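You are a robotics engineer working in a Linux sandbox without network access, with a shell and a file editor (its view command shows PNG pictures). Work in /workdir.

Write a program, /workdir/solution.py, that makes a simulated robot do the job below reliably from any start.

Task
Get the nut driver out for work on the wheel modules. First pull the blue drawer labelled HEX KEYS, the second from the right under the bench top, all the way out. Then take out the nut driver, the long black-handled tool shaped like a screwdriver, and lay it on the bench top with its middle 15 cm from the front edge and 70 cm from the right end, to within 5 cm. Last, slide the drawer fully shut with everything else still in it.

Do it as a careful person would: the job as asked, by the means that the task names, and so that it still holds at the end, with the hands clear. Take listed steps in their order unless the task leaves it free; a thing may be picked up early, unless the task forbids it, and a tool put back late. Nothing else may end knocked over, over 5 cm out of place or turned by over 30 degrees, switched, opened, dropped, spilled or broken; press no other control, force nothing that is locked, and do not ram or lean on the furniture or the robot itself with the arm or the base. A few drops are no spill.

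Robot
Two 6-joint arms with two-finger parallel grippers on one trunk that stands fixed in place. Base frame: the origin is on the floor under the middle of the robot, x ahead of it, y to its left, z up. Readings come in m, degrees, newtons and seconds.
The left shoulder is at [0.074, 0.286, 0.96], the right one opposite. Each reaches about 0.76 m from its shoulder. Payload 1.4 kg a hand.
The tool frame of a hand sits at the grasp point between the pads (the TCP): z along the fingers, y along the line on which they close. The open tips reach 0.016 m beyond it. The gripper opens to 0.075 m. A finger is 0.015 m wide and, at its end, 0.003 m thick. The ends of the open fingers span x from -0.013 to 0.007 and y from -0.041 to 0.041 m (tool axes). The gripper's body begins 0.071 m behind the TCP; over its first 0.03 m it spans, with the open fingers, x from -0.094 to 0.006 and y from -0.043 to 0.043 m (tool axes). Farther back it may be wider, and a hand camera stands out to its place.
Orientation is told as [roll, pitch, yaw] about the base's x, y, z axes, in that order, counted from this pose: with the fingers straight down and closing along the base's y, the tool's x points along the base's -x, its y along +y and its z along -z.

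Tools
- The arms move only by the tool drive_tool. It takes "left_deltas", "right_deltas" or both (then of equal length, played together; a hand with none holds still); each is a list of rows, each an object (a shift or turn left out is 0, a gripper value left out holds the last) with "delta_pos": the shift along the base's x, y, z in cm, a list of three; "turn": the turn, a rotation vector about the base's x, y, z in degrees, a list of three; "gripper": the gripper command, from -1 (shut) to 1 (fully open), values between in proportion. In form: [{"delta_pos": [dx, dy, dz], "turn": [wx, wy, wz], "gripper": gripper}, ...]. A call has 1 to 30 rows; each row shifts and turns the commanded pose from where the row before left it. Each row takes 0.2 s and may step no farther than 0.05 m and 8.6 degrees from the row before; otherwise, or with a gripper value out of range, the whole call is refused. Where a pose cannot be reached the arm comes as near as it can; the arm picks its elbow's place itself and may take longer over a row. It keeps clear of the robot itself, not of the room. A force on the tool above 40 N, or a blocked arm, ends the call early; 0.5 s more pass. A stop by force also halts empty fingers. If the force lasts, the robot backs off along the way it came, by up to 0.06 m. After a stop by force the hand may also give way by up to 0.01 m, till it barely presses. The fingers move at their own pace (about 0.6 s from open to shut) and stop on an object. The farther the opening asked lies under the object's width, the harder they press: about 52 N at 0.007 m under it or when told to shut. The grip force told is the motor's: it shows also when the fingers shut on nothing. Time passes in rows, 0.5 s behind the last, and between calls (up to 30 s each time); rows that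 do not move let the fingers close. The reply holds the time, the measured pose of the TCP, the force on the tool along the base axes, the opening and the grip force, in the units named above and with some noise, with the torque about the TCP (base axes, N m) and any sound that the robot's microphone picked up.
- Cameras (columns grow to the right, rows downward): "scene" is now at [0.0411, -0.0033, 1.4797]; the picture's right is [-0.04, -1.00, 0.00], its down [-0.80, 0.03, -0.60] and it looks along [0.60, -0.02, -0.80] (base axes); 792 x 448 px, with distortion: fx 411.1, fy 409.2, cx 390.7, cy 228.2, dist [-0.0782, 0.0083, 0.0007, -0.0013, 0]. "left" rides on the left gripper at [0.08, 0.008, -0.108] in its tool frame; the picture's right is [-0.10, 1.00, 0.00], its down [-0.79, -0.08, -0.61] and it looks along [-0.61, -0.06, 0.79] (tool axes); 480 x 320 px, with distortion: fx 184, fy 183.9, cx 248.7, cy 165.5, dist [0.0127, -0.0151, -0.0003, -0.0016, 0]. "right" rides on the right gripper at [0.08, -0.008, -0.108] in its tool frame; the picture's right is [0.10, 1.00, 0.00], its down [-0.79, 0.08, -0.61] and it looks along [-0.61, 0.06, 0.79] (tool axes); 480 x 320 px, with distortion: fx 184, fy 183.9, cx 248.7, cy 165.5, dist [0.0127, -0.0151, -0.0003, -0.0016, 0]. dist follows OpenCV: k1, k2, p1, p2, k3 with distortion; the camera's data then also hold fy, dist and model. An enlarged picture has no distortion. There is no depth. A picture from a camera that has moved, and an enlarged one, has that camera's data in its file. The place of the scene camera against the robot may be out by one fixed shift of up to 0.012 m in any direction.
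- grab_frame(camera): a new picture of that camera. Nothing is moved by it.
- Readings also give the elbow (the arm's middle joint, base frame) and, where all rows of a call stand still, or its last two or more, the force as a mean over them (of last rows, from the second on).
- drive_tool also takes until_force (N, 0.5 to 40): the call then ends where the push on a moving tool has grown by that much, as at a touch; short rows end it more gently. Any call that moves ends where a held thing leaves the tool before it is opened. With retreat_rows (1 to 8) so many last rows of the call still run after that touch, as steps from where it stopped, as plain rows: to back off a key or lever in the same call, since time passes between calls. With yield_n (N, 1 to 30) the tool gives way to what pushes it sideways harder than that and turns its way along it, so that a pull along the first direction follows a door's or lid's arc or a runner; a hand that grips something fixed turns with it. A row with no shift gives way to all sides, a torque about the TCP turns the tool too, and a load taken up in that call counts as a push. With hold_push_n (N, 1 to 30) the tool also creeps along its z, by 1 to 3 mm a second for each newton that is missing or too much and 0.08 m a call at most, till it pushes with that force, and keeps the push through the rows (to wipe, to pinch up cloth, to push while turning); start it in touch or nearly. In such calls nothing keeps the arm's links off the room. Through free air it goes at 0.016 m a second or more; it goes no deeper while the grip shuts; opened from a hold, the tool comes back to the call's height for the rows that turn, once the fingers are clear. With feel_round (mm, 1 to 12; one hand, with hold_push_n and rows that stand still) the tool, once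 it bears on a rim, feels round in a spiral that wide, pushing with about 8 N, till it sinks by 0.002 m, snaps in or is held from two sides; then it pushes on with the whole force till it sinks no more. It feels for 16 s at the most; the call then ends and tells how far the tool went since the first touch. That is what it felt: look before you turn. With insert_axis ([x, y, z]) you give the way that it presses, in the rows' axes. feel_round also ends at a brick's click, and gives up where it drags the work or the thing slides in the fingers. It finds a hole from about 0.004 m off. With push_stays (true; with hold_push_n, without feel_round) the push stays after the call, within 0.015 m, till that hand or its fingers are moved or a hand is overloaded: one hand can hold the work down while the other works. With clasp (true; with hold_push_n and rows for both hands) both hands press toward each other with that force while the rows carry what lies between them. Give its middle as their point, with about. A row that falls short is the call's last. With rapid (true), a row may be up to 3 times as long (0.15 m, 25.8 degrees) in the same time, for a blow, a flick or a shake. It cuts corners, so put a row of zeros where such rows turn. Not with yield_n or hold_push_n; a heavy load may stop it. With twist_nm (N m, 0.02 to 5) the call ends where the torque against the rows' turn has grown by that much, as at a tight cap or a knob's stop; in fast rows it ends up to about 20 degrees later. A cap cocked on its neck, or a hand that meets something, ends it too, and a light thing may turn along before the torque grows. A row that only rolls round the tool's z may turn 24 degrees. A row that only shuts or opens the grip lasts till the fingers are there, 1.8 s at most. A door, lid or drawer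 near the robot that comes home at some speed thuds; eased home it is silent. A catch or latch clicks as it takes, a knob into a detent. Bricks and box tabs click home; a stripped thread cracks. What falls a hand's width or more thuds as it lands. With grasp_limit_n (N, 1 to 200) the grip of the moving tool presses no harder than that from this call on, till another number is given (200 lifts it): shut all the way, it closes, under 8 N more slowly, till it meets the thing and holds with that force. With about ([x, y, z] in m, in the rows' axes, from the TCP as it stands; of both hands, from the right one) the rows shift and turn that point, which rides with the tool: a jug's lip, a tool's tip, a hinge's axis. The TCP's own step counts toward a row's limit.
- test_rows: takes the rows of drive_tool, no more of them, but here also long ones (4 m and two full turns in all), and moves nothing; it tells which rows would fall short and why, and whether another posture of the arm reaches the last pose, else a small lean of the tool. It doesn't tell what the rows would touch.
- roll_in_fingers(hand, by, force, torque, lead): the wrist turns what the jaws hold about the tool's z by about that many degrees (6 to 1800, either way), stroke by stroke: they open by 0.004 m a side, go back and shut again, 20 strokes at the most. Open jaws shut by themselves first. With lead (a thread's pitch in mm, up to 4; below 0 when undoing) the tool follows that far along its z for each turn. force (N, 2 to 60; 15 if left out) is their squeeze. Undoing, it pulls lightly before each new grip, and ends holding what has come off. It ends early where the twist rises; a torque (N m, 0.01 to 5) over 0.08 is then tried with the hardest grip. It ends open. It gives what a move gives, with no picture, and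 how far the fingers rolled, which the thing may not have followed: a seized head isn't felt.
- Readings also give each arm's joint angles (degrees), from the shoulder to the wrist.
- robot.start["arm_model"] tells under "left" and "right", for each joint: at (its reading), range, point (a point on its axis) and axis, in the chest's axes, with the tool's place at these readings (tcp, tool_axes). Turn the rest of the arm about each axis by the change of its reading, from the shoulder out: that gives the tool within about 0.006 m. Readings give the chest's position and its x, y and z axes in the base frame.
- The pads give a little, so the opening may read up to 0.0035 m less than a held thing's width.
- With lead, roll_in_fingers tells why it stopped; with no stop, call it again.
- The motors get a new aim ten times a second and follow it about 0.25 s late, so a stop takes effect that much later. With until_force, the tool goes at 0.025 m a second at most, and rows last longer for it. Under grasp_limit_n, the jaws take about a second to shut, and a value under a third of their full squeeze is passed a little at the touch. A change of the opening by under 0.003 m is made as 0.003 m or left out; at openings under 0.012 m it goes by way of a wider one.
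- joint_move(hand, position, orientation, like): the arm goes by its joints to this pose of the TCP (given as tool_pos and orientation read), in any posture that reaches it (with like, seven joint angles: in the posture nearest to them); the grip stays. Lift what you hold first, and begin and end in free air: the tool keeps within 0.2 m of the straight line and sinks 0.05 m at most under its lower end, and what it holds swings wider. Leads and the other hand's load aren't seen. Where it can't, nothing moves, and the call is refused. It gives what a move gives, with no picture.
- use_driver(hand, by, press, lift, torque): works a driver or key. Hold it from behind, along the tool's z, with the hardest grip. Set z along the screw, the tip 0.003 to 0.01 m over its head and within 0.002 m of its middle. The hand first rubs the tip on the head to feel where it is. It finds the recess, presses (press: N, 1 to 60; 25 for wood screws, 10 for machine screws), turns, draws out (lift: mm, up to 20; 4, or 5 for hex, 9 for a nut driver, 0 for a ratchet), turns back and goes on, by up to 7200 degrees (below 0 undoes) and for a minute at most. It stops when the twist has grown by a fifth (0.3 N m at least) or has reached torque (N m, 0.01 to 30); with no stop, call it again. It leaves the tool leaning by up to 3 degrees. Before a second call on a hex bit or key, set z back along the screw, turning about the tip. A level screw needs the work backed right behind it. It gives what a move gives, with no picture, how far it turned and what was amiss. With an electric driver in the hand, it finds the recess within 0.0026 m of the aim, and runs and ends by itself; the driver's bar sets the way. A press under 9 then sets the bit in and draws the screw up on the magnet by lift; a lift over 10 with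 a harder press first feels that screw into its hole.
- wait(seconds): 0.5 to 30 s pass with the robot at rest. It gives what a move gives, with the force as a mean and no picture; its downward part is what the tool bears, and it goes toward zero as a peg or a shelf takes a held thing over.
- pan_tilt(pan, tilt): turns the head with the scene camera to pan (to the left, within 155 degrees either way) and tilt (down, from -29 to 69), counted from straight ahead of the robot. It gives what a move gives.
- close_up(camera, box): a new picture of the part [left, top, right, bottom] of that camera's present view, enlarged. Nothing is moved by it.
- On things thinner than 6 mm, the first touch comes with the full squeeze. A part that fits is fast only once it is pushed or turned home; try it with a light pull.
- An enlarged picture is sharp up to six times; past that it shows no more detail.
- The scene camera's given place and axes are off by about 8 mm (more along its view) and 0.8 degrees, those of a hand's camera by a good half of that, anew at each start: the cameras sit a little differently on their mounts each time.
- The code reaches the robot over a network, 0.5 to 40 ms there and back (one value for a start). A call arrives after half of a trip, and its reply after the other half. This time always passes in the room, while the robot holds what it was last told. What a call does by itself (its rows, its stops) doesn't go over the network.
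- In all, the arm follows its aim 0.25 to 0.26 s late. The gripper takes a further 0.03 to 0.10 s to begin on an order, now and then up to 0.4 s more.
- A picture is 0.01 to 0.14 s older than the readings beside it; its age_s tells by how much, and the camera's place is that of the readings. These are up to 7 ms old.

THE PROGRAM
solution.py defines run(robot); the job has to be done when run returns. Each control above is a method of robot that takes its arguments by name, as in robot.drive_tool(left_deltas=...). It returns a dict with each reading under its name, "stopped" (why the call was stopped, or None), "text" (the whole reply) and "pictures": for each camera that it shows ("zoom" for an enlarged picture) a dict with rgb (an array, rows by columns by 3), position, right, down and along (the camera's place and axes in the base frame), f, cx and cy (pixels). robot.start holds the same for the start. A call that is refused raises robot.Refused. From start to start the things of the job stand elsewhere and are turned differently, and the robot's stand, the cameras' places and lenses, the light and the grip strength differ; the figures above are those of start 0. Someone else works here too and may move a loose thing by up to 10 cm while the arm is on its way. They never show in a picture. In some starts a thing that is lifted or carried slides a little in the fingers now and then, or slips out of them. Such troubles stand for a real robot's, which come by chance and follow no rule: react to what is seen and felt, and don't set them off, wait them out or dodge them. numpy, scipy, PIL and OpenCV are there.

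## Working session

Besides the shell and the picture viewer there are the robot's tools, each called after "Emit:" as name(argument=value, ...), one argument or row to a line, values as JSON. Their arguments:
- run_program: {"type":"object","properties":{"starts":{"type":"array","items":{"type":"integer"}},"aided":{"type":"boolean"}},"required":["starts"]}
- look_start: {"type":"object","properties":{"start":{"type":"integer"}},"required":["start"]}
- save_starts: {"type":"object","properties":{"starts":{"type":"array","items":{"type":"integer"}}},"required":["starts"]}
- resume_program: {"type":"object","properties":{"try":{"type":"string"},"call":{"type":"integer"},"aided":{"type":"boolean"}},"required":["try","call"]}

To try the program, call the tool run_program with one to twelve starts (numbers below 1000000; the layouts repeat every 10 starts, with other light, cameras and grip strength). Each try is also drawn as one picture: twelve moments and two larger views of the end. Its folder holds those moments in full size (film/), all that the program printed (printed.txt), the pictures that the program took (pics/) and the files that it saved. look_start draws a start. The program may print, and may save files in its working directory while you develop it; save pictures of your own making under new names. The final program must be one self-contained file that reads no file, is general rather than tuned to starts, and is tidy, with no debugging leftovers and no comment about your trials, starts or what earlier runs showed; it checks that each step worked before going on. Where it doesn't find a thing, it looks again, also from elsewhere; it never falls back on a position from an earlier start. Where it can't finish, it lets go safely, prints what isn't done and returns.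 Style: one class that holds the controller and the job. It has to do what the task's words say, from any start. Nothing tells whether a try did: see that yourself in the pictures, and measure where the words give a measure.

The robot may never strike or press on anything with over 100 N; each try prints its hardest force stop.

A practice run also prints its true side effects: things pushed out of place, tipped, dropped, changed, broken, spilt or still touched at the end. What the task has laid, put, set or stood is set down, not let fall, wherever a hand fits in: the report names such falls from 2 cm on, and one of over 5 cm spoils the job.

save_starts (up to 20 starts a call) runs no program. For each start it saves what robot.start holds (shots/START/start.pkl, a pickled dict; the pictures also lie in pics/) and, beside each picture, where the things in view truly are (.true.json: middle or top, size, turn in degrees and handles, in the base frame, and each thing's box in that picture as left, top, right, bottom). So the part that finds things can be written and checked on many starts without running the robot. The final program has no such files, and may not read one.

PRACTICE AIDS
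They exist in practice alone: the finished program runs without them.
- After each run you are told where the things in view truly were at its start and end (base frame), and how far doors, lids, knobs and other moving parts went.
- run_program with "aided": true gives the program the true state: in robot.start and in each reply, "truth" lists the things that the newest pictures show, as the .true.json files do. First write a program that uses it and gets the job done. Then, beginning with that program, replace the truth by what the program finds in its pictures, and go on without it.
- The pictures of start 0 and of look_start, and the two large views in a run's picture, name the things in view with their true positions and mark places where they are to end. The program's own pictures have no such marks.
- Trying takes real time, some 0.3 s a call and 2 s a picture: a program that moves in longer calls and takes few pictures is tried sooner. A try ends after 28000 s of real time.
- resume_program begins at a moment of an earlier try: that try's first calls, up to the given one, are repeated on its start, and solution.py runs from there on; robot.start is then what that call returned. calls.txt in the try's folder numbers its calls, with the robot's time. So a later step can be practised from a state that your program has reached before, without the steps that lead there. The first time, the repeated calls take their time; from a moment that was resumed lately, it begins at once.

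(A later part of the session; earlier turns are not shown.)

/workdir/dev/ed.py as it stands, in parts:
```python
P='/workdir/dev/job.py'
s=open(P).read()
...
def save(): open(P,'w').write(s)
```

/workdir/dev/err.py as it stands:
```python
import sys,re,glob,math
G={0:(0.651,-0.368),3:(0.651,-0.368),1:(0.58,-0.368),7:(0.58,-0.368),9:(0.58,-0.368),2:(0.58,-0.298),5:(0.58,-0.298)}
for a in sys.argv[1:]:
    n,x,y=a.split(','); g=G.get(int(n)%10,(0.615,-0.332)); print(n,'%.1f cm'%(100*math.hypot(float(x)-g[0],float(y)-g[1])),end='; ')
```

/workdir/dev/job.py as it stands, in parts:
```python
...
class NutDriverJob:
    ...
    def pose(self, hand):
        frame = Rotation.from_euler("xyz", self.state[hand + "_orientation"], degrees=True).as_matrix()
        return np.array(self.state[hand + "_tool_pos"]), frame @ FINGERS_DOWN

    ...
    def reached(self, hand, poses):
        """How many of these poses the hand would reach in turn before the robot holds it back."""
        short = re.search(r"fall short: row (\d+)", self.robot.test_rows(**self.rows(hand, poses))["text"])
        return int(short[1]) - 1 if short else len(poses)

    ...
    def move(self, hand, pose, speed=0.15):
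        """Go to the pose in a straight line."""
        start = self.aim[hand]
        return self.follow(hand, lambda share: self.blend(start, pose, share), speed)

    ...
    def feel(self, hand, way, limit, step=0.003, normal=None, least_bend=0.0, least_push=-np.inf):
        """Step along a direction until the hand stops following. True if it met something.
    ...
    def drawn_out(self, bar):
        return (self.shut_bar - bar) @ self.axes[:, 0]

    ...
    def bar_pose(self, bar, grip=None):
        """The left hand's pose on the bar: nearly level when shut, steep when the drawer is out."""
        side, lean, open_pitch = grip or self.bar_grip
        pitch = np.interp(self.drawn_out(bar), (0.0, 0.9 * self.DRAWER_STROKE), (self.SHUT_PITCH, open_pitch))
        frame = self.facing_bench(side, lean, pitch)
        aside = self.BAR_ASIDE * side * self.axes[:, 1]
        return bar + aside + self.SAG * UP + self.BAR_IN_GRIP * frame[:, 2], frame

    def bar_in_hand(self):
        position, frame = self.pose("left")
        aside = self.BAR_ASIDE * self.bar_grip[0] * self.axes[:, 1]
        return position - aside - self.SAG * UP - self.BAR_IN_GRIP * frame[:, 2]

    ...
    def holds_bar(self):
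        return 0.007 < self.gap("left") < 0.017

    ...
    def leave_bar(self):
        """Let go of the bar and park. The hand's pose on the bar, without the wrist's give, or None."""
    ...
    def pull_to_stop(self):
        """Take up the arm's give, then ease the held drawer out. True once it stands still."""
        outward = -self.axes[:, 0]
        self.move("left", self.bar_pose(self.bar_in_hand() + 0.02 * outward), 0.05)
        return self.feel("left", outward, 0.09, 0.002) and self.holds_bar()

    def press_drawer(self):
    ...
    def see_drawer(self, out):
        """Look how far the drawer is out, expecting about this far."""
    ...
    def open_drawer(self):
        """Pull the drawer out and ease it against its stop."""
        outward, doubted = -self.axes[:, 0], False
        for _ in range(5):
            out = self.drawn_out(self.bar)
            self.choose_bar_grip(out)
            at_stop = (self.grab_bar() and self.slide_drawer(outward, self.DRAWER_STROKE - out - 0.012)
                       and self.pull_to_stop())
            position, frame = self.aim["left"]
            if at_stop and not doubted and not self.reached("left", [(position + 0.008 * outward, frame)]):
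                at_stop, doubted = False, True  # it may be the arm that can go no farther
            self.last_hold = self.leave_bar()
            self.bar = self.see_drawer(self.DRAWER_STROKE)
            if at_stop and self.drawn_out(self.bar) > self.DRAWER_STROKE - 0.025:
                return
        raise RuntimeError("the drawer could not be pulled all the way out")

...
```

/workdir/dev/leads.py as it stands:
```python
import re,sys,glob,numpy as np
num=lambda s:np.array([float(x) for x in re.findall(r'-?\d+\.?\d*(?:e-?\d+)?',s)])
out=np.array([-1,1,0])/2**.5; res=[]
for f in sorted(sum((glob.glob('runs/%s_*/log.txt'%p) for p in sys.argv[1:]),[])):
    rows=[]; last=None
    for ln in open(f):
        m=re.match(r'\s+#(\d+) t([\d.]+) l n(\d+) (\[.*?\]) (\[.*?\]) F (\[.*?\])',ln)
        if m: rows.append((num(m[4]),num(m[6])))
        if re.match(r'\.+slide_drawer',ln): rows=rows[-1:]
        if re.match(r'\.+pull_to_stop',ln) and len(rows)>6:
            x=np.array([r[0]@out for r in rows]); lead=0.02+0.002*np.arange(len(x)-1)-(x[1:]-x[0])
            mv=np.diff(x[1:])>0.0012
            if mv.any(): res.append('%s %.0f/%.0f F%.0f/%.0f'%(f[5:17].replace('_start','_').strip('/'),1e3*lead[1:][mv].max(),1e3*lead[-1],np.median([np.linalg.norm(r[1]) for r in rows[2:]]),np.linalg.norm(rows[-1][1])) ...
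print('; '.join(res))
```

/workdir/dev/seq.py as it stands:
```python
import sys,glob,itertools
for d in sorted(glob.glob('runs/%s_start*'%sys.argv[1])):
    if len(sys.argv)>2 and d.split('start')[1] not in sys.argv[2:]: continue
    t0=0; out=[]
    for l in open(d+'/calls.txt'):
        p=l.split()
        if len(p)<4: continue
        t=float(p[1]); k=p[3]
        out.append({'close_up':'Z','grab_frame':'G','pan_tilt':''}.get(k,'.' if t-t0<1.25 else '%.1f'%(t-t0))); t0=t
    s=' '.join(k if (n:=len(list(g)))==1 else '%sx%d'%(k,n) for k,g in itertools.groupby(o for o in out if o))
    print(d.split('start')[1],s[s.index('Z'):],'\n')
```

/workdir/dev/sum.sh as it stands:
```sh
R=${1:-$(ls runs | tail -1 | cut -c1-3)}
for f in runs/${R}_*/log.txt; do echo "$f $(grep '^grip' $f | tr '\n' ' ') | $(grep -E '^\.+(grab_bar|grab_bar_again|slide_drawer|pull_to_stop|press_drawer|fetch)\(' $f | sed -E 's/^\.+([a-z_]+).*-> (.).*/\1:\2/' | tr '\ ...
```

```bash
cd /workdir && for f in runs/0[234]*/log.txt; do awk '/^out/{o=$2} /^open_drawer/{printf "%.0f\n", 1000*o; exit}' $f; done | sort -n | uniq -c | awk '{printf "%s:%s ",$2,$1}'; echo; python3 - <<'E'
s=open('/workdir/dev/job.py').read()
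def rep(a,b):
    global s
    assert s.count(a)==1,(s.count(a),a)
    s=s.replace(a,b)
rep('''        """Take up the arm's give, then ease the held drawer out. True once it stands still."""
        outward = -self.axes[:, 0]
        self.move("left", self.bar_pose(self.bar_in_hand() + 0.02 * outward), 0.05)
        return self.feel("left", outward, 0.09, 0.002) and self.holds_bar()
''','''        """Take up the arm's give, then ease the held drawer out. True once it has met its stop.

        A drawer that has not moved yet may only be held by friction, so it gets a firmer pull.
        """
        outward = -self.axes[:, 0]
        self.move("left", self.bar_pose(self.bar_in_hand() + 0.02 * outward), 0.05)
        first = self.pose("left")[0]
        for _ in range(4):
            if not (self.feel("left", outward, 0.09, 0.002) and self.holds_bar()):
                break
            position = self.pose("left")[0]
            moved, lead = (position - first) @ outward, (self.aim["left"][0] - position) @ outward
            if moved > 0.004 or lead > 0.03 or self.state["stopped"]:
                return True
        return False
''')
rep('''        """Pull the drawer out and ease it against its stop."""
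        outward, doubted = -self.axes[:, 0], False
        for _ in range(5):
''','''        """Pull the drawer out and ease it against its stop. A doubtful stop is tried a second time."""
        outward, stops = -self.axes[:, 0], 0
        for _ in range(6):
''')
rep('''            if at_stop and not doubted and not self.reached("left", [(position + 0.008 * outward, frame)]):
                at_stop, doubted = False, True  # it may be the arm that can go no farther
            self.last_hold = self.leave_bar()
            self.bar = self.see_drawer(self.DRAWER_STROKE)
            if at_stop and self.drawn_out(self.bar) > self.DRAWER_STROKE - 0.025:
                return
''','''            arm_has_room = self.reached("left", [(position + 0.008 * outward, frame)])
            self.last_hold = self.leave_bar()
            self.bar = self.see_drawer(self.DRAWER_STROKE)
            missing = self.DRAWER_STROKE - self.drawn_out(self.bar)
            stops += bool(at_stop and missing < 0.025)
            if stops > 1 or (at_stop and arm_has_room and missing < 0.007):
                return
''')
open('/workdir/dev/job.py','w').write(s)
E
cat dev/job.py dev/hook.py > solution.py
```

```text
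392:1 396:3 398:11 400:7 402:3 404:10 406:3 408:1 410:1 
```

Emit:
run_program(
  starts=[137,138,118],
  aided=true,
)

```text
start 137: the program ran to its end; ended at 273 s after 227 calls; force stops 0; side effects: none; picture: runs/049_start137/film.png
truly, at the start (base frame, m): hex key drawer middle [0.778, -0.29, 0.71], slid to 0.0 (shut 0.0, open 0.4); workbench right end top [0.389, -0.629, 0.86], turned -135.0 degrees
truly, at the end (base frame, m): hex key drawer middle [0.778, -0.29, 0.71], slid to -0.0 (shut 0.0, open 0.4); nut driver middle [0.582, -0.368, 0.875], turned -87.0 degrees; workbench right end top [0.389, -0.629, 0.86], turned -135.0 degrees; flanged bearing middle [0.446, -0.7, 0.864], turned -55.0 degrees; flanged bearing middle [0.424, -0.742, 0.864], turned -35.0 degrees; spur gear middle [0.513, -0.654, 0.866], turned 173.0 degrees; wiring drawer middle [0.4, -0.668, 0.71], slid to 0.0 (shut 0.0, open 0.4); big spur gear middle [0.594, -0.601, 0.866], turned 9.0 degrees; square tube middle [0.375, -0.848, 0.873], turned -133.0 degrees; wash tub middle [0.516, -0.792, 0.895], turned -135.0 degrees
truly, parts that move: hex key drawer slides from 0 (shut) to 400 (open) mm: 0 at the start, 0 to 400 on the way, -0 at the end; wiring drawer slides from 0 (shut) to 400 (open) mm: 0 at the start, 0 to 0 on the way, 0 at the end; module four wheel turns from 0 (shut) to 360 (open) degrees: -0 at the start, -0 to -0 on the way, -0 at the end; module four steering fork turns from 0 (shut) to 360 (open) degrees: 42 at the start, 42 to 42 on the way, 42 at the end
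Done: the nut driver lies in its place and the drawer is shut.

start 138: the program ran to its end; ended at 332 s after 273 calls; force stops 0; side effects: none; picture: runs/049_start138/film.png
truly, at the start (base frame, m): hex key drawer middle [0.814, -0.255, 0.71], slid to 0.0 (shut 0.0, open 0.4); workbench right end top [0.424, -0.594, 0.86], turned -135.0 degrees; flanged bearing middle [0.481, -0.665, 0.864], turned -55.0 degrees; flanged bearing middle [0.46, -0.707, 0.864], turned -35.0 degrees; spur gear middle [0.548, -0.619, 0.866], turned 173.0 degrees; wiring drawer middle [0.435, -0.633, 0.71], slid to 0.0 (shut 0.0, open 0.4); square tube middle [0.41, -0.813, 0.873], turned -133.0 degrees; big spur gear middle [0.629, -0.566, 0.866], turned 9.0 degrees; wash tub middle [0.552, -0.756, 0.895], turned -135.0 degrees
truly, at the end (base frame, m): hex key drawer middle [0.814, -0.255, 0.71], slid to -0.0 (shut 0.0, open 0.4); nut driver middle [0.624, -0.325, 0.875], turned 48.0 degrees; flanged bearing middle [0.481, -0.665, 0.864], turned -55.0 degrees; flanged bearing middle [0.46, -0.707, 0.864], turned -35.0 degrees; spur gear middle [0.548, -0.619, 0.866], turned 173.0 degrees; wiring drawer middle [0.435, -0.633, 0.71], slid to 0.0 (shut 0.0, open 0.4); square tube middle [0.41, -0.813, 0.873], turned -133.0 degrees; big spur gear middle [0.629, -0.566, 0.866], turned 9.0 degrees; wash tub middle [0.552, -0.756, 0.895], turned -135.0 degrees
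truly, parts that move: hex key drawer slides from 0 (shut) to 400 (open) mm: 0 at the start, 0 to 400 on the way, -0 at the end; wiring drawer slides from 0 (shut) to 400 (open) mm: 0 at the start, 0 to 0 on the way, 0 at the end
Done: the nut driver lies in its place and the drawer is shut.

start 118: the program ran to its end; ended at 239 s after 181 calls; force stops 0; side effects: none; picture: runs/049_start118/film.png
truly, at the start (base frame, m): hex key drawer middle [0.814, -0.255, 0.71], slid to 0.0 (shut 0.0, open 0.4); workbench right end top [0.424, -0.594, 0.86], turned -135.0 degrees; flanged bearing middle [0.481, -0.665, 0.864], turned -55.0 degrees; flanged bearing middle [0.46, -0.707, 0.864], turned -35.0 degrees; spur gear middle [0.548, -0.619, 0.866], turned 173.0 degrees; wiring drawer middle [0.435, -0.633, 0.71], slid to 0.0 (shut 0.0, open 0.4); square tube middle [0.41, -0.813, 0.873], turned -133.0 degrees; big spur gear middle [0.629, -0.566, 0.866], turned 9.0 degrees; wash tub middle [0.552, -0.756, 0.895], turned -135.0 degrees
truly, at the end (base frame, m): hex key drawer middle [0.814, -0.255, 0.71], slid to -0.0 (shut 0.0, open 0.4); nut driver middle [0.622, -0.323, 0.875], turned 64.0 degrees; flanged bearing middle [0.481, -0.665, 0.864], turned -55.0 degrees; flanged bearing middle [0.46, -0.707, 0.864], turned -35.0 degrees; spur gear middle [0.548, -0.619, 0.866], turned 173.0 degrees; wiring drawer middle [0.435, -0.633, 0.71], slid to 0.0 (shut 0.0, open 0.4); square tube middle [0.41, -0.813, 0.873], turned -133.0 degrees; big spur gear middle [0.629, -0.566, 0.866], turned 9.0 degrees; wash tub middle [0.552, -0.756, 0.895], turned -135.0 degrees
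truly, parts that move: hex key drawer slides from 0 (shut) to 400 (open) mm: 0 at the start, 0 to 400 on the way, -0 at the end; wiring drawer slides from 0 (shut) to 400 (open) mm: 0 at the start, 0 to 0 on the way, 0 at the end
Done: the nut driver lies in its place and the drawer is shut.
```

```bash
cd /workdir && cp dev/job_v047.py solution.py; bash dev/sum.sh; python3 dev/leads.py 049
```

```text
runs/049_start118/log.txt grip (-1, 0, 71) grip (-1, 0, 71)  | grab_bar:T slide_drawer:T pull_to_stop:T fetch:T grab_bar_again:T slide_drawer:T press_drawer:T   0.4041 0.4041 -5.067 -5.067
runs/049_start137/log.txt grip (1, 0, 68) grip (1, 0, 68)  | grab_bar:T slide_drawer:T pull_to_stop:T fetch:T grab_bar_again:T slide_drawer:T press_drawer:T   0.4000 0.4020 0.0169 0.0006
runs/049_start138/log.txt grip (1, 10, 68) grip (1, 10, 68)  | grab_bar:T slide_drawer:T pull_to_stop:T fetch:F fetch:F fetch:T grab_bar_again:T slide_drawer:T press_drawer:T   0.3959 0.3959 0.0169 0.0006
  !! #114 stopped in row 19 (right hand): the held thing left the tool; the commanded pose is now the measured one | stopped
  !! #147 stopped in row 9 (right hand): the held thing left the tool; the commanded pose is now the measured one | stopped
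049_118 24/26 F26/29; 049_137 29/28 F20/24; 049_138 22/24 F21/26
```

```bash
cd /workdir && f=runs/049_start138/log.txt; for r in '111 114' '145 147'; do set -- $r; awk -v a=$1 -v b=$2 '/^ +#[0-9]+ t/{n=substr($1,2)+0; if(n>=a&&n<=b) print}' $f | sed -E 's/^ +//; s/ q .*//' | cut -c1-120; done; grep -E 'truth driver|choose_grip|\.pick\(' $f | uniq | sed -E 's/^ +//' | cut -c1-150 | head -12; python3 dev/seq.py 047 130 131 132 133 134 135 136 138 139 | grep . | awk '{n=gsub(/G [0-9.]+ G|G \. G/,""); printf "%s picks %d; ", $1, n}'
```

```text
#111 t128.9 r n1 [0.479, 0.0706, 0.7146] [10.0, -0.3, -43.5] F [-1.2, -0.5, 4.5] g 0.0279
#112 t131.5 r n10 [0.4676, 0.0614, 0.7586] [8.5, 0.0, -43.5] F [5.8, 3.6, -4.6] g 0.0279
#113 t134.6 r n12 [0.4695, 0.0628, 0.9837] [27.5, -1.7, -43.8] F [7.4, 6.6, 1.0] g 0.0279
#114 t139.0 r n23 [0.5798, -0.2975, 0.9878] [-29.6, -17.1, 35.8] F [1.2, -0.1, 0.5] g 0.0
#145 t174.0 r n2 [0.5936, -0.3024, 0.8838] [-0.3, -30.2, 34.7] F [-8.8, -0.1, 3.1] g 0.0378
#146 t174.9 r n1 [0.5949, -0.3019, 0.8838] [-0.3, -30.4, 34.8] F [-9.1, -0.3, 2.9] g 0.0276
#147 t177.5 r n10 [0.5716, -0.3159, 0.92] [0.6, -29.1, 34.6] F [-0.6, 0.6, 0.0] g 0.0
truth driver [0.506, 0.025, 0.704] [[0.457, 0.072, 0.704]] -44.0 0
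..choose_grip(right,[0.452 0.07  0.704],[ 0.694 -0.72  -0.   ]) -> (0.010,-1,0,10)  [#86 1.2s]
truth driver [0.506, 0.025, 0.704] [[0.457, 0.072, 0.704]] -44.0 0
..pick(right,[0.452 0.07  0.704],[ 0.694 -0.72  -0.   ],(0.010,-1,0,10)) -> ([0.469 0.077 0.704],[ 0.726 -0.687  0.   ])  [#111 0.5s]
truth driver [0.621, -0.278, 0.875] [[0.566, -0.319, 0.875]] 37.0 0
..choose_grip(right,[ 0.56  -0.319  0.875],[0.797 0.605 0.   ]) -> (0.010,-1,-30,0)  [#119 1.3s]
truth driver [0.621, -0.278, 0.875] [[0.566, -0.319, 0.875]] 37.0 0
..pick(right,[ 0.56  -0.319  0.875],[0.797 0.605 0.   ],(0.010,-1,-30,0)) -> ([ 0.58  -0.309  0.875],[0.819 0.574 0.   ])  [#146 0.6s]
truth driver [0.607, -0.284, 0.875] [[0.553, -0.326, 0.875]] 38.0 0
..choose_grip(right,[ 0.546 -0.327  0.875],[0.777 0.63  0.   ]) -> (0.010,-1,-30,0)  [#152 0.8s]
truth driver [0.607, -0.284, 0.875] [[0.553, -0.326, 0.875]] 38.0 0
..pick(right,[ 0.546 -0.327  0.875],[0.777 0.63  0.   ],(0.010,-1,-30,0)) -> ([ 0.568 -0.316  0.875],[ 0.809  0.588 -0.   ])  [#179 0.5s]
130 picks 1; 131 picks 1; 132 picks 1; 133 picks 1; 134 picks 1; 135 picks 1; 136 picks 1; 138 picks 3; 139 picks 1; 
```

```bash
cd /workdir && cp dev/job.py solution.py && cp dev/job.py dev/job_v050.py && grep -c -E 'truth|open\(|pickle' solution.py; awk 'length>118' solution.py
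```

```text
0
```

Emit:
run_program(
  starts=[140,141,142,143,144,145,146,147,148,149],
)

```text
start 140: the program ran to its end; ended at 251 s after 200 calls; force stops 0; side effects: none; picture: runs/050_start140/film.png
truly, at the start (base frame, m): hex key drawer middle [0.849, -0.29, 0.71], slid to 0.0 (shut 0.0, open 0.4); workbench right end top [0.46, -0.629, 0.86], turned -135.0 degrees; flanged bearing middle [0.516, -0.7, 0.864], turned -55.0 degrees; flanged bearing middle [0.495, -0.742, 0.864], turned -35.0 degrees; spur gear middle [0.583, -0.654, 0.866], turned 173.0 degrees; wiring drawer middle [0.471, -0.668, 0.71], slid to 0.0 (shut 0.0, open 0.4); square tube middle [0.446, -0.848, 0.873], turned -133.0 degrees
truly, at the end (base frame, m): hex key drawer middle [0.849, -0.29, 0.71], slid to -0.0 (shut 0.0, open 0.4); nut driver middle [0.639, -0.369, 0.875], turned -91.0 degrees; flanged bearing middle [0.516, -0.7, 0.864], turned -55.0 degrees; flanged bearing middle [0.495, -0.742, 0.864], turned -35.0 degrees; spur gear middle [0.583, -0.654, 0.866], turned 173.0 degrees; wiring drawer middle [0.471, -0.668, 0.71], slid to 0.0 (shut 0.0, open 0.4); square tube middle [0.446, -0.848, 0.873], turned -133.0 degrees
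truly, parts that move: hex key drawer slides from 0 (shut) to 400 (open) mm: 0 at the start, 0 to 400 on the way, -0 at the end; wiring drawer slides from 0 (shut) to 400 (open) mm: 0 at the start, 0 to 0 on the way, 0 at the end
Done: the nut driver lies in its place and the drawer is shut.

start 141: the program ran to its end; ended at 265 s after 221 calls; force stops 0; side effects: none; picture: runs/050_start141/film.png
truly, at the start (base frame, m): hex key drawer middle [0.778, -0.29, 0.71], slid to 0.0 (shut 0.0, open 0.4); workbench right end top [0.389, -0.629, 0.86], turned -135.0 degrees
truly, at the end (base frame, m): hex key drawer middle [0.778, -0.29, 0.71], slid to -0.0 (shut 0.0, open 0.4); nut driver middle [0.577, -0.393, 0.875], turned 92.0 degrees; workbench right end top [0.389, -0.629, 0.86], turned -135.0 degrees; flanged bearing middle [0.445, -0.7, 0.864], turned -55.0 degrees; flanged bearing middle [0.424, -0.742, 0.864], turned -35.0 degrees; spur gear middle [0.513, -0.654, 0.866], turned 173.0 degrees; wiring drawer middle [0.4, -0.669, 0.71], slid to 0.0 (shut 0.0, open 0.4); big spur gear middle [0.594, -0.601, 0.866], turned 9.0 degrees; square tube middle [0.375, -0.849, 0.873], turned -133.0 degrees; wash tub middle [0.516, -0.792, 0.895], turned -135.0 degrees
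truly, parts that move: hex key drawer slides from 0 (shut) to 400 (open) mm: 0 at the start, 0 to 400 on the way, -0 at the end; wiring drawer slides from 0 (shut) to 400 (open) mm: 0 at the start, 0 to 0 on the way, 0 at the end; module four wheel turns from 0 (shut) to 360 (open) degrees: -0 at the start, -0 to -0 on the way, -0 at the end; module four steering fork turns from 0 (shut) to 360 (open) degrees: 42 at the start, 42 to 42 on the way, 42 at the end
Done: the nut driver lies in its place and the drawer is shut.

start 142: the program ran to its end; ended at 308 s after 262 calls; force stops 0; side effects: none; picture: runs/050_start142/film.png
truly, at the start (base frame, m): hex key drawer middle [0.778, -0.219, 0.71], slid to 0.0 (shut 0.0, open 0.4); workbench right end top [0.389, -0.559, 0.86], turned -135.0 degrees; flanged bearing middle [0.446, -0.629, 0.864], turned -55.0 degrees; flanged bearing middle [0.424, -0.672, 0.864], turned -35.0 degrees; spur gear middle [0.513, -0.583, 0.866], turned 173.0 degrees; square tube middle [0.375, -0.778, 0.873], turned -133.0 degrees; wiring drawer middle [0.4, -0.598, 0.71], slid to 0.0 (shut 0.0, open 0.4); big spur gear middle [0.594, -0.53, 0.866], turned 9.0 degrees; wash tub middle [0.516, -0.721, 0.895], turned -135.0 degrees; insulating tape middle [0.453, -0.396, 0.698], turned -135.0 degrees; grease brush middle [0.64, -0.584, 0.864], turned -132.0 degrees
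truly, at the end (base frame, m): hex key drawer middle [0.778, -0.219, 0.71], slid to -0.0 (shut 0.0, open 0.4); nut driver middle [0.586, -0.294, 0.875], turned 75.0 degrees; workbench right end top [0.389, -0.559, 0.86], turned -135.0 degrees; flanged bearing middle [0.446, -0.629, 0.864], turned -55.0 degrees; flanged bearing middle [0.424, -0.672, 0.864], turned -35.0 degrees; spur gear middle [0.513, -0.583, 0.866], turned 173.0 degrees; square tube middle [0.375, -0.778, 0.873], turned -133.0 degrees; wiring drawer middle [0.4, -0.598, 0.71], slid to 0.0 (shut 0.0, open 0.4); wash tub middle [0.516, -0.721, 0.895], turned -135.0 degrees; big spur gear middle [0.594, -0.53, 0.866], turned 9.0 degrees; grease brush middle [0.64, -0.584, 0.864], turned -132.0 degrees; vice jaw middle [0.257, -0.924, 0.917], slid to 0.0 (shut -0.043, open 0.032)
truly, parts that move: hex key drawer slides from 0 (shut) to 400 (open) mm: 0 at the start, 0 to 400 on the way, -0 at the end; wiring drawer slides from 0 (shut) to 400 (open) mm: 0 at the start, 0 to 0 on the way, 0 at the end; module four wheel turns from 0 (shut) to 360 (open) degrees: -0 at the start, -0 to -0 on the way, -0 at the end; vice jaw slides from -43 (shut) to 32 (open) mm: 0 at the start, 0 to 0 on the way, 0 at the end
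Done: the nut driver lies in its place and the drawer is shut.

start 143: the program ran to its end; ended at 328 s after 262 calls; force stops 0; side effects: none; picture: runs/050_start143/film.png
truly, at the start (base frame, m): hex key drawer middle [0.849, -0.29, 0.71], slid to 0.0 (shut 0.0, open 0.4); workbench right end top [0.46, -0.629, 0.86], turned -135.0 degrees; flanged bearing middle [0.516, -0.7, 0.864], turned -55.0 degrees; flanged bearing middle [0.495, -0.742, 0.864], turned -35.0 degrees; spur gear middle [0.583, -0.654, 0.866], turned 173.0 degrees; wiring drawer middle [0.471, -0.668, 0.71], slid to 0.0 (shut 0.0, open 0.4); square tube middle [0.446, -0.848, 0.873], turned -133.0 degrees
truly, at the end (base frame, m): hex key drawer middle [0.849, -0.29, 0.71], slid to -0.0 (shut 0.0, open 0.4); nut driver middle [0.643, -0.371, 0.875], turned 73.0 degrees; workbench right end top [0.46, -0.629, 0.86], turned -135.0 degrees; flanged bearing middle [0.516, -0.7, 0.864], turned -55.0 degrees; flanged bearing middle [0.495, -0.742, 0.864], turned -35.0 degrees; spur gear middle [0.583, -0.654, 0.866], turned 173.0 degrees; wiring drawer middle [0.471, -0.668, 0.71], slid to 0.0 (shut 0.0, open 0.4); square tube middle [0.446, -0.848, 0.873], turned -133.0 degrees
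truly, parts that move: hex key drawer slides from 0 (shut) to 400 (open) mm: 0 at the start, 0 to 400 on the way, -0 at the end; wiring drawer slides from 0 (shut) to 400 (open) mm: 0 at the start, 0 to 0 on the way, 0 at the end
Done: the nut driver lies in its place and the drawer is shut.

start 144: the program ran to its end; ended at 295 s after 243 calls; force stops 0; side effects: none; picture: runs/050_start144/film.png
truly, at the start (base frame, m): hex key drawer middle [0.814, -0.255, 0.71], slid to 0.0 (shut 0.0, open 0.4); workbench right end top [0.424, -0.594, 0.86], turned -135.0 degrees; flanged bearing middle [0.481, -0.665, 0.864], turned -55.0 degrees; flanged bearing middle [0.46, -0.707, 0.864], turned -35.0 degrees; spur gear middle [0.548, -0.619, 0.866], turned 173.0 degrees; wiring drawer middle [0.435, -0.633, 0.71], slid to 0.0 (shut 0.0, open 0.4); square tube middle [0.41, -0.813, 0.873], turned -133.0 degrees; big spur gear middle [0.629, -0.566, 0.866], turned 9.0 degrees; wash tub middle [0.552, -0.756, 0.895], turned -135.0 degrees
truly, at the end (base frame, m): hex key drawer middle [0.814, -0.255, 0.71], slid to -0.0 (shut 0.0, open 0.4); nut driver middle [0.614, -0.336, 0.875], turned 62.0 degrees; flanged bearing middle [0.481, -0.665, 0.864], turned -55.0 degrees; flanged bearing middle [0.46, -0.707, 0.864], turned -35.0 degrees; spur gear middle [0.548, -0.619, 0.866], turned 173.0 degrees; wiring drawer middle [0.435, -0.633, 0.71], slid to 0.0 (shut 0.0, open 0.4); square tube middle [0.41, -0.813, 0.873], turned -133.0 degrees; big spur gear middle [0.629, -0.566, 0.866], turned 9.0 degrees; wash tub middle [0.552, -0.756, 0.895], turned -135.0 degrees
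truly, parts that move: hex key drawer slides from 0 (shut) to 400 (open) mm: 0 at the start, 0 to 400 on the way, -0 at the end; wiring drawer slides from 0 (shut) to 400 (open) mm: 0 at the start, 0 to 0 on the way, 0 at the end
Done: the nut driver lies in its place and the drawer is shut.

start 145: the program ran to its end; ended at 257 s after 212 calls; force stops 0; side effects: none; picture: runs/050_start145/film.png
truly, at the start (base frame, m): hex key drawer middle [0.778, -0.219, 0.71], slid to 0.0 (shut 0.0, open 0.4); workbench right end top [0.389, -0.559, 0.86], turned -135.0 degrees; flanged bearing middle [0.446, -0.629, 0.864], turned -55.0 degrees; flanged bearing middle [0.424, -0.672, 0.864], turned -35.0 degrees; spur gear middle [0.513, -0.583, 0.866], turned 173.0 degrees; square tube middle [0.375, -0.778, 0.873], turned -133.0 degrees; wiring drawer middle [0.4, -0.598, 0.71], slid to 0.0 (shut 0.0, open 0.4); big spur gear middle [0.594, -0.53, 0.866], turned 9.0 degrees; insulating tape middle [0.453, -0.396, 0.698], turned -135.0 degrees; wash tub middle [0.516, -0.721, 0.895], turned -135.0 degrees; grease brush middle [0.64, -0.584, 0.864], turned -132.0 degrees
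truly, at the end (base frame, m): hex key drawer middle [0.778, -0.219, 0.71], slid to -0.0 (shut 0.0, open 0.4); nut driver middle [0.575, -0.293, 0.875], turned -89.0 degrees; workbench right end top [0.389, -0.559, 0.86], turned -135.0 degrees; flanged bearing middle [0.446, -0.629, 0.864], turned -55.0 degrees; flanged bearing middle [0.424, -0.672, 0.864], turned -35.0 degrees; spur gear middle [0.513, -0.583, 0.866], turned 173.0 degrees; square tube middle [0.375, -0.778, 0.873], turned -133.0 degrees; wiring drawer middle [0.4, -0.598, 0.71], slid to 0.0 (shut 0.0, open 0.4); big spur gear middle [0.594, -0.53, 0.866], turned 9.0 degrees; wash tub middle [0.516, -0.721, 0.895], turned -135.0 degrees; grease brush middle [0.64, -0.584, 0.864], turned -132.0 degrees
truly, parts that move: hex key drawer slides from 0 (shut) to 400 (open) mm: 0 at the start, 0 to 400 on the way, -0 at the end; wiring drawer slides from 0 (shut) to 400 (open) mm: 0 at the start, 0 to 0 on the way, 0 at the end
Done: the nut driver lies in its place and the drawer is shut.

start 146: the program ran to its end; ended at 262 s after 204 calls; force stops 0; side effects: none; picture: runs/050_start146/film.png
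truly, at the start (base frame, m): hex key drawer middle [0.814, -0.255, 0.71], slid to 0.0 (shut 0.0, open 0.4); workbench right end top [0.424, -0.594, 0.86], turned -135.0 degrees
truly, at the end (base frame, m): hex key drawer middle [0.814, -0.255, 0.71], slid to -0.0 (shut 0.0, open 0.4); nut driver middle [0.618, -0.333, 0.875], turned -87.0 degrees; workbench right end top [0.424, -0.594, 0.86], turned -135.0 degrees; flanged bearing middle [0.481, -0.665, 0.864], turned -55.0 degrees; flanged bearing middle [0.46, -0.707, 0.864], turned -35.0 degrees; spur gear middle [0.548, -0.619, 0.866], turned 173.0 degrees; wiring drawer middle [0.435, -0.633, 0.71], slid to 0.0 (shut 0.0, open 0.4); square tube middle [0.41, -0.813, 0.873], turned -133.0 degrees; big spur gear middle [0.629, -0.566, 0.866], turned 9.0 degrees; wash tub middle [0.552, -0.756, 0.895], turned -135.0 degrees
truly, parts that move: hex key drawer slides from 0 (shut) to 400 (open) mm: 0 at the start, 0 to 400 on the way, -0 at the end; wiring drawer slides from 0 (shut) to 400 (open) mm: 0 at the start, 0 to 0 on the way, 0 at the end
Done: the nut driver lies in its place and the drawer is shut.

start 147: the program ran to its end; ended at 247 s after 206 calls; force stops 0; side effects: none; picture: runs/050_start147/film.png
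truly, at the start (base frame, m): hex key drawer middle [0.778, -0.29, 0.71], slid to 0.0 (shut 0.0, open 0.4); workbench right end top [0.389, -0.629, 0.86], turned -135.0 degrees; flanged bearing middle [0.446, -0.7, 0.864], turned -55.0 degrees; flanged bearing middle [0.424, -0.742, 0.864], turned -35.0 degrees; spur gear middle [0.513, -0.654, 0.866], turned 173.0 degrees; wiring drawer middle [0.4, -0.668, 0.71], slid to 0.0 (shut 0.0, open 0.4); square tube middle [0.375, -0.848, 0.873], turned -133.0 degrees; big spur gear middle [0.594, -0.601, 0.866], turned 9.0 degrees; wash tub middle [0.516, -0.792, 0.895], turned -135.0 degrees
truly, at the end (base frame, m): hex key drawer middle [0.778, -0.29, 0.71], slid to -0.0 (shut 0.0, open 0.4); nut driver middle [0.57, -0.388, 0.875], turned -87.0 degrees; workbench right end top [0.389, -0.629, 0.86], turned -135.0 degrees; flanged bearing middle [0.446, -0.7, 0.864], turned -55.0 degrees; flanged bearing middle [0.424, -0.742, 0.864], turned -35.0 degrees; spur gear middle [0.513, -0.654, 0.866], turned 173.0 degrees; wiring drawer middle [0.4, -0.668, 0.71], slid to 0.0 (shut 0.0, open 0.4); big spur gear middle [0.594, -0.601, 0.866], turned 9.0 degrees; square tube middle [0.375, -0.848, 0.873], turned -133.0 degrees; wash tub middle [0.516, -0.792, 0.895], turned -135.0 degrees
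truly, parts that move: hex key drawer slides from 0 (shut) to 400 (open) mm: 0 at the start, 0 to 400 on the way, -0 at the end; wiring drawer slides from 0 (shut) to 400 (open) mm: 0 at the start, 0 to 0 on the way, 0 at the end; module four wheel turns from 0 (shut) to 360 (open) degrees: -0 at the start, -0 to -0 on the way, -0 at the end; module four steering fork turns from 0 (shut) to 360 (open) degrees: 42 at the start, 42 to 42 on the way, 42 at the end
Done: the nut driver lies in its place and the drawer is shut.

start 148: the program ran to its end; ended at 251 s after 195 calls; force stops 0; side effects: none; picture: runs/050_start148/film.png
truly, at the start (base frame, m): hex key drawer middle [0.814, -0.255, 0.71], slid to 0.0 (shut 0.0, open 0.4); workbench right end top [0.424, -0.594, 0.86], turned -135.0 degrees; flanged bearing middle [0.481, -0.665, 0.864], turned -55.0 degrees; flanged bearing middle [0.46, -0.707, 0.864], turned -35.0 degrees; spur gear middle [0.548, -0.619, 0.866], turned 173.0 degrees; wiring drawer middle [0.435, -0.633, 0.71], slid to 0.0 (shut 0.0, open 0.4); square tube middle [0.41, -0.813, 0.873], turned -133.0 degrees; big spur gear middle [0.629, -0.566, 0.866], turned 9.0 degrees; wash tub middle [0.552, -0.756, 0.895], turned -135.0 degrees
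truly, at the end (base frame, m): hex key drawer middle [0.814, -0.255, 0.71], slid to -0.0 (shut 0.0, open 0.4); nut driver middle [0.604, -0.324, 0.875], turned -92.0 degrees; flanged bearing middle [0.481, -0.665, 0.864], turned -55.0 degrees; flanged bearing middle [0.46, -0.707, 0.864], turned -35.0 degrees; spur gear middle [0.548, -0.619, 0.866], turned 173.0 degrees; wiring drawer middle [0.435, -0.633, 0.71], slid to 0.0 (shut 0.0, open 0.4); square tube middle [0.41, -0.813, 0.873], turned -133.0 degrees; big spur gear middle [0.629, -0.566, 0.866], turned 9.0 degrees; wash tub middle [0.552, -0.756, 0.895], turned -135.0 degrees
truly, parts that move: hex key drawer slides from 0 (shut) to 400 (open) mm: 0 at the start, 0 to 400 on the way, -0 at the end; wiring drawer slides from 0 (shut) to 400 (open) mm: 0 at the start, 0 to 0 on the way, 0 at the end
Done: the nut driver lies in its place and the drawer is shut.

start 149: the program ran to its end; ended at 281 s after 237 calls; force stops 0; side effects: none; picture: runs/050_start149/film.png
truly, at the start (base frame, m): hex key drawer middle [0.778, -0.29, 0.71], slid to 0.0 (shut 0.0, open 0.4); workbench right end top [0.389, -0.629, 0.86], turned -135.0 degrees; flanged bearing middle [0.424, -0.742, 0.864], turned -35.0 degrees; spur gear middle [0.513, -0.654, 0.866], turned 173.0 degrees; wiring drawer middle [0.4, -0.668, 0.71], slid to 0.0 (shut 0.0, open 0.4); square tube middle [0.375, -0.848, 0.873], turned -133.0 degrees; big spur gear middle [0.594, -0.601, 0.866], turned 9.0 degrees; wash tub middle [0.516, -0.792, 0.895], turned -135.0 degrees
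truly, at the end (base frame, m): hex key drawer middle [0.778, -0.29, 0.71], slid to -0.0 (shut 0.0, open 0.4); nut driver middle [0.568, -0.369, 0.875], turned -89.0 degrees; workbench right end top [0.389, -0.629, 0.86], turned -135.0 degrees; flanged bearing middle [0.446, -0.7, 0.864], turned -55.0 degrees; flanged bearing middle [0.424, -0.742, 0.864], turned -35.0 degrees; spur gear middle [0.513, -0.654, 0.866], turned 173.0 degrees; wiring drawer middle [0.4, -0.668, 0.71], slid to 0.0 (shut 0.0, open 0.4); big spur gear middle [0.594, -0.601, 0.866], turned 9.0 degrees; square tube middle [0.375, -0.848, 0.873], turned -133.0 degrees; wash tub middle [0.516, -0.792, 0.895], turned -135.0 degrees
truly, parts that move: hex key drawer slides from 0 (shut) to 400 (open) mm: 0 at the start, 0 to 400 on the way, -0 at the end; wiring drawer slides from 0 (shut) to 400 (open) mm: 0 at the start, 0 to 0 on the way, 0 at the end; module four wheel turns from 0 (shut) to 360 (open) degrees: -0 at the start, -0 to -0 on the way, -0 at the end
Done: the nut driver lies in its place and the drawer is shut.
```

```bash
cd /workdir && cmp solution.py runs/050_start140/solution.py && echo same && python3 dev/err.py 140,0.639,-0.369 141,0.577,-0.393 142,0.586,-0.294 143,0.643,-0.371 144,0.614,-0.336 145,0.575,-0.293 146,0.618,-0.333 147,0.57,-0.388 148,0.604,-0.324 149,0.568,-0.369; echo; python3 dev/seq.py 050 | grep . | awk '{l=$0; n=gsub(/G [0-9.]+ G|G \. G/,""); g=gsub(/G/,""); printf "%s picks %d bar-looks %d; ", $1, n, g}'; echo; python3 dev/seq.py 050 142 143 144 149 | grep .
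```

```text
same
140 1.2 cm; 141 2.5 cm; 142 0.7 cm; 143 0.9 cm; 144 0.4 cm; 145 0.7 cm; 146 0.3 cm; 147 2.2 cm; 148 1.4 cm; 149 1.2 cm; 
140 picks 1 bar-looks 1; 141 picks 1 bar-looks 1; 142 picks 1 bar-looks 2; 143 picks 2 bar-looks 1; 144 picks 1 bar-looks 1; 145 picks 1 bar-looks 1; 146 picks 1 bar-looks 1; 147 picks 1 bar-looks 1; 148 picks 1 bar-looks 1; 149 picks 1 bar-looks 2; 
142 Zx2 .x5 5.4 2.1 G .x37 1.7 2.0 1.9 2.0x2 .x32 1.7 . 1.5 2.5 3.0 Zx3 1.6 6.4 2.2 G 1.3 G . 1.7 .x17 2.5 3.3 3.8 2.5 .x15 1.6 . 3.8 Zx2 .x5 3.1 1.8 G 1.8 .x19 1.9 2.0x2 1.9 2.0 .x2 1.5 2.9 5.3 Z 1.3 4.8 2.1 2.0 .x50 2.0 3.0 4.9 . Zx2 
143 Zx2 .x5 6.8 . 2.1 G 1.4 .x20 1.8 1.9 2.0 1.9x2 .x25 1.6 . 1.8 2.4 6.5 Zx3 1.3 4.7 2.2 G 1.5 G . 1.6 .x16 2.6 3.2 4.4 3.0 .x15 1.5 1.6 2.8 6.7 . Zx2 1.8 3.4 . G 1.3 G . 1.6 .x18 2.5 . 1.7 1.5 .x16 1.5 . 3.9 Zx2 .x5 6.6 1.7 1.8 1.7 . 1.8 1.9 2.0 1.9x2 . 1.7 1.6 2.8 6.7 . Z 1.5 4.5 2.1 2.0 .x35 1.9 3.0 4.5 . Zx2 
144 Zx2 .x5 5.7 2.2 G 1.7 .x40 2.0x3 1.9 2.0 .x27 1.4 . 1.8 2.6 3.1 Zx3 1.4 6.5 2.3 G 1.3 G . 1.6 .x18 2.8 3.2 4.1 2.5 .x14 1.5 . 3.5 Zx2 .x5 3.2 1.9 1.8x2 . 2.0 1.9 2.0x2 1.9 .x2 1.5 3.1 5.5 Z 1.3 4.5 2.2 2.0 .x50 2.0 3.1 4.7 . Zx2 
149 Zx2 .x5 5.9 2.2 G 1.5 .x32 2.0x2 1.9x2 2.1 .x19 1.8 2.6 3.1 Zx3 1.4 6.5 2.0 G 1.3 G . 1.5 .x20 2.7 3.3 4.0 2.4 .x16 1.5 . 4.4 Zx2 .x5 3.0 1.8 G 1.8 .x19 1.9 2.0 1.9 2.0 1.9 .x2 1.5 2.9 5.6 Z 1.4 4.3 2.1 2.0 .x40 1.9 3.1 4.2 1.3 Zx2 
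```

```bash
cd /workdir && ls runs/050_start143/pics | grep -E 'zoom.png|right.png' | tr '\n' ' '; python3 - <<'E'
from PIL import Image
import glob
z=sorted(glob.glob('runs/050_start143/pics/*_zoom.png'))
r=sorted(glob.glob('runs/050_start143/pics/*_right.png'))
fs=[z[3],z[5],r[3],z[7],z[-2],z[-1]]
print([f[-13:] for f in fs])
W=Image.new('RGB',(1440,640))
for i,f in enumerate(fs):
    im=Image.open(f).convert('RGB'); im.thumbnail((480,320)); W.paste(im,(480*(i%3),320*(i//3)))
W.save('/tmp/m143.png')
E
```

```text
000_right.png 016_zoom.png 018_zoom.png 098_zoom.png 100_zoom.png 103_zoom.png 108_right.png 110_right.png 162_zoom.png 164_zoom.png 169_right.png 171_right.png 220_zoom.png 222_zoom.png 248_zoom.png 296_zoom.png 298_zoom.png ['/100_zoom.png', '/162_zoom.png', '169_right.png', '/220_zoom.png', '/296_zoom.png', '/298_zoom.png']
```

View /tmp/m143.png

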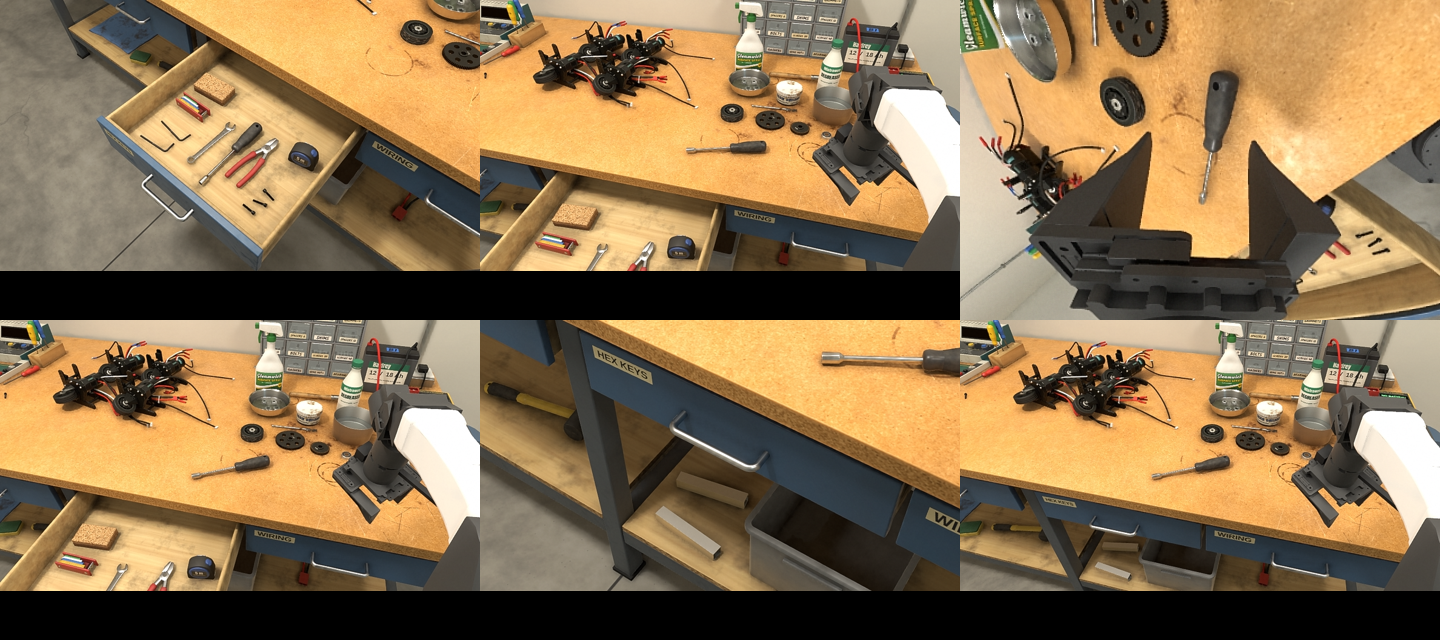

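View /workdir/runs/050_start143/film.png

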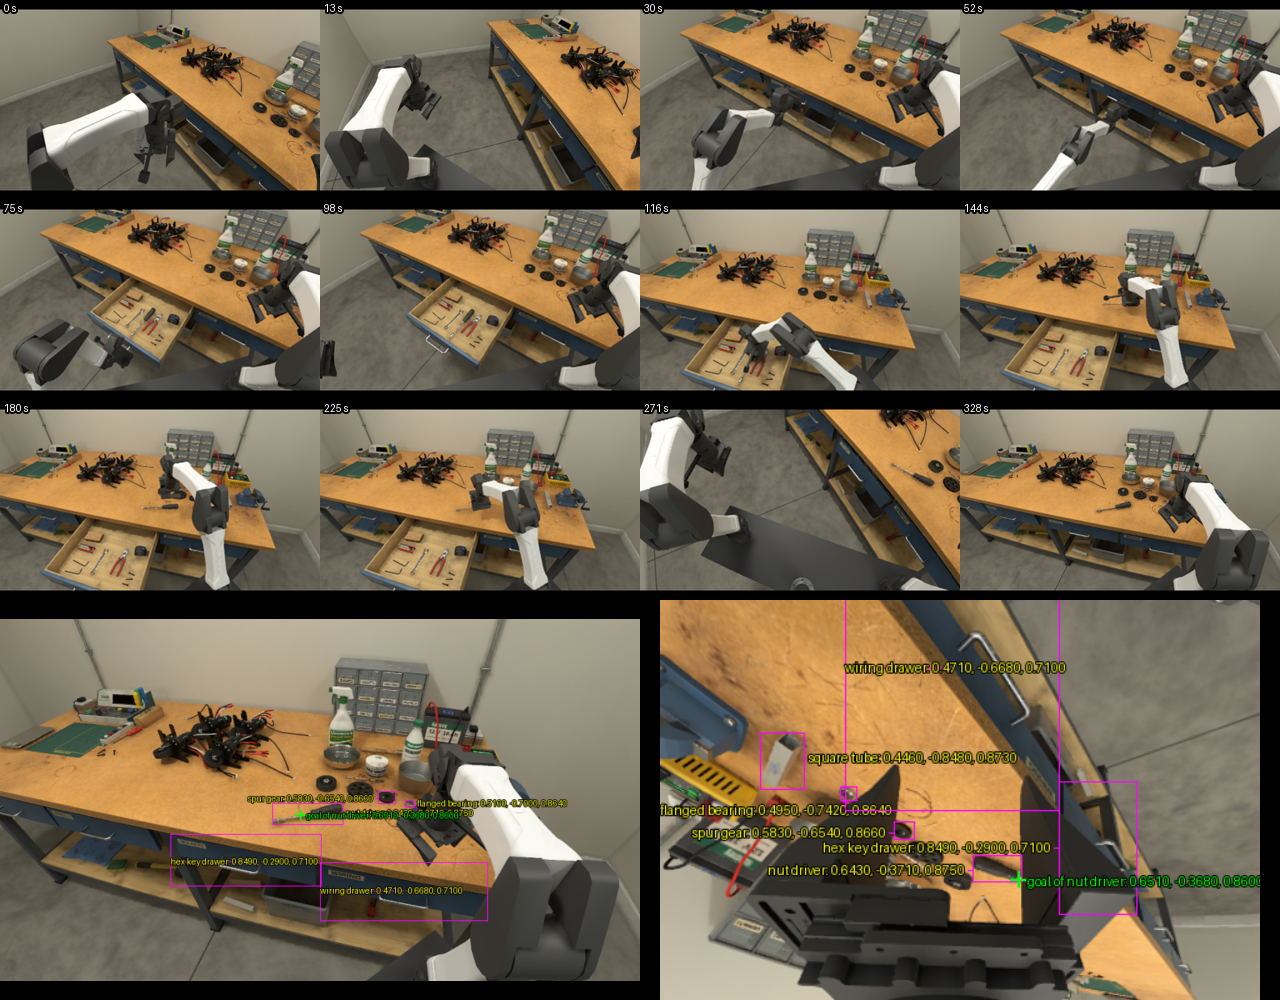

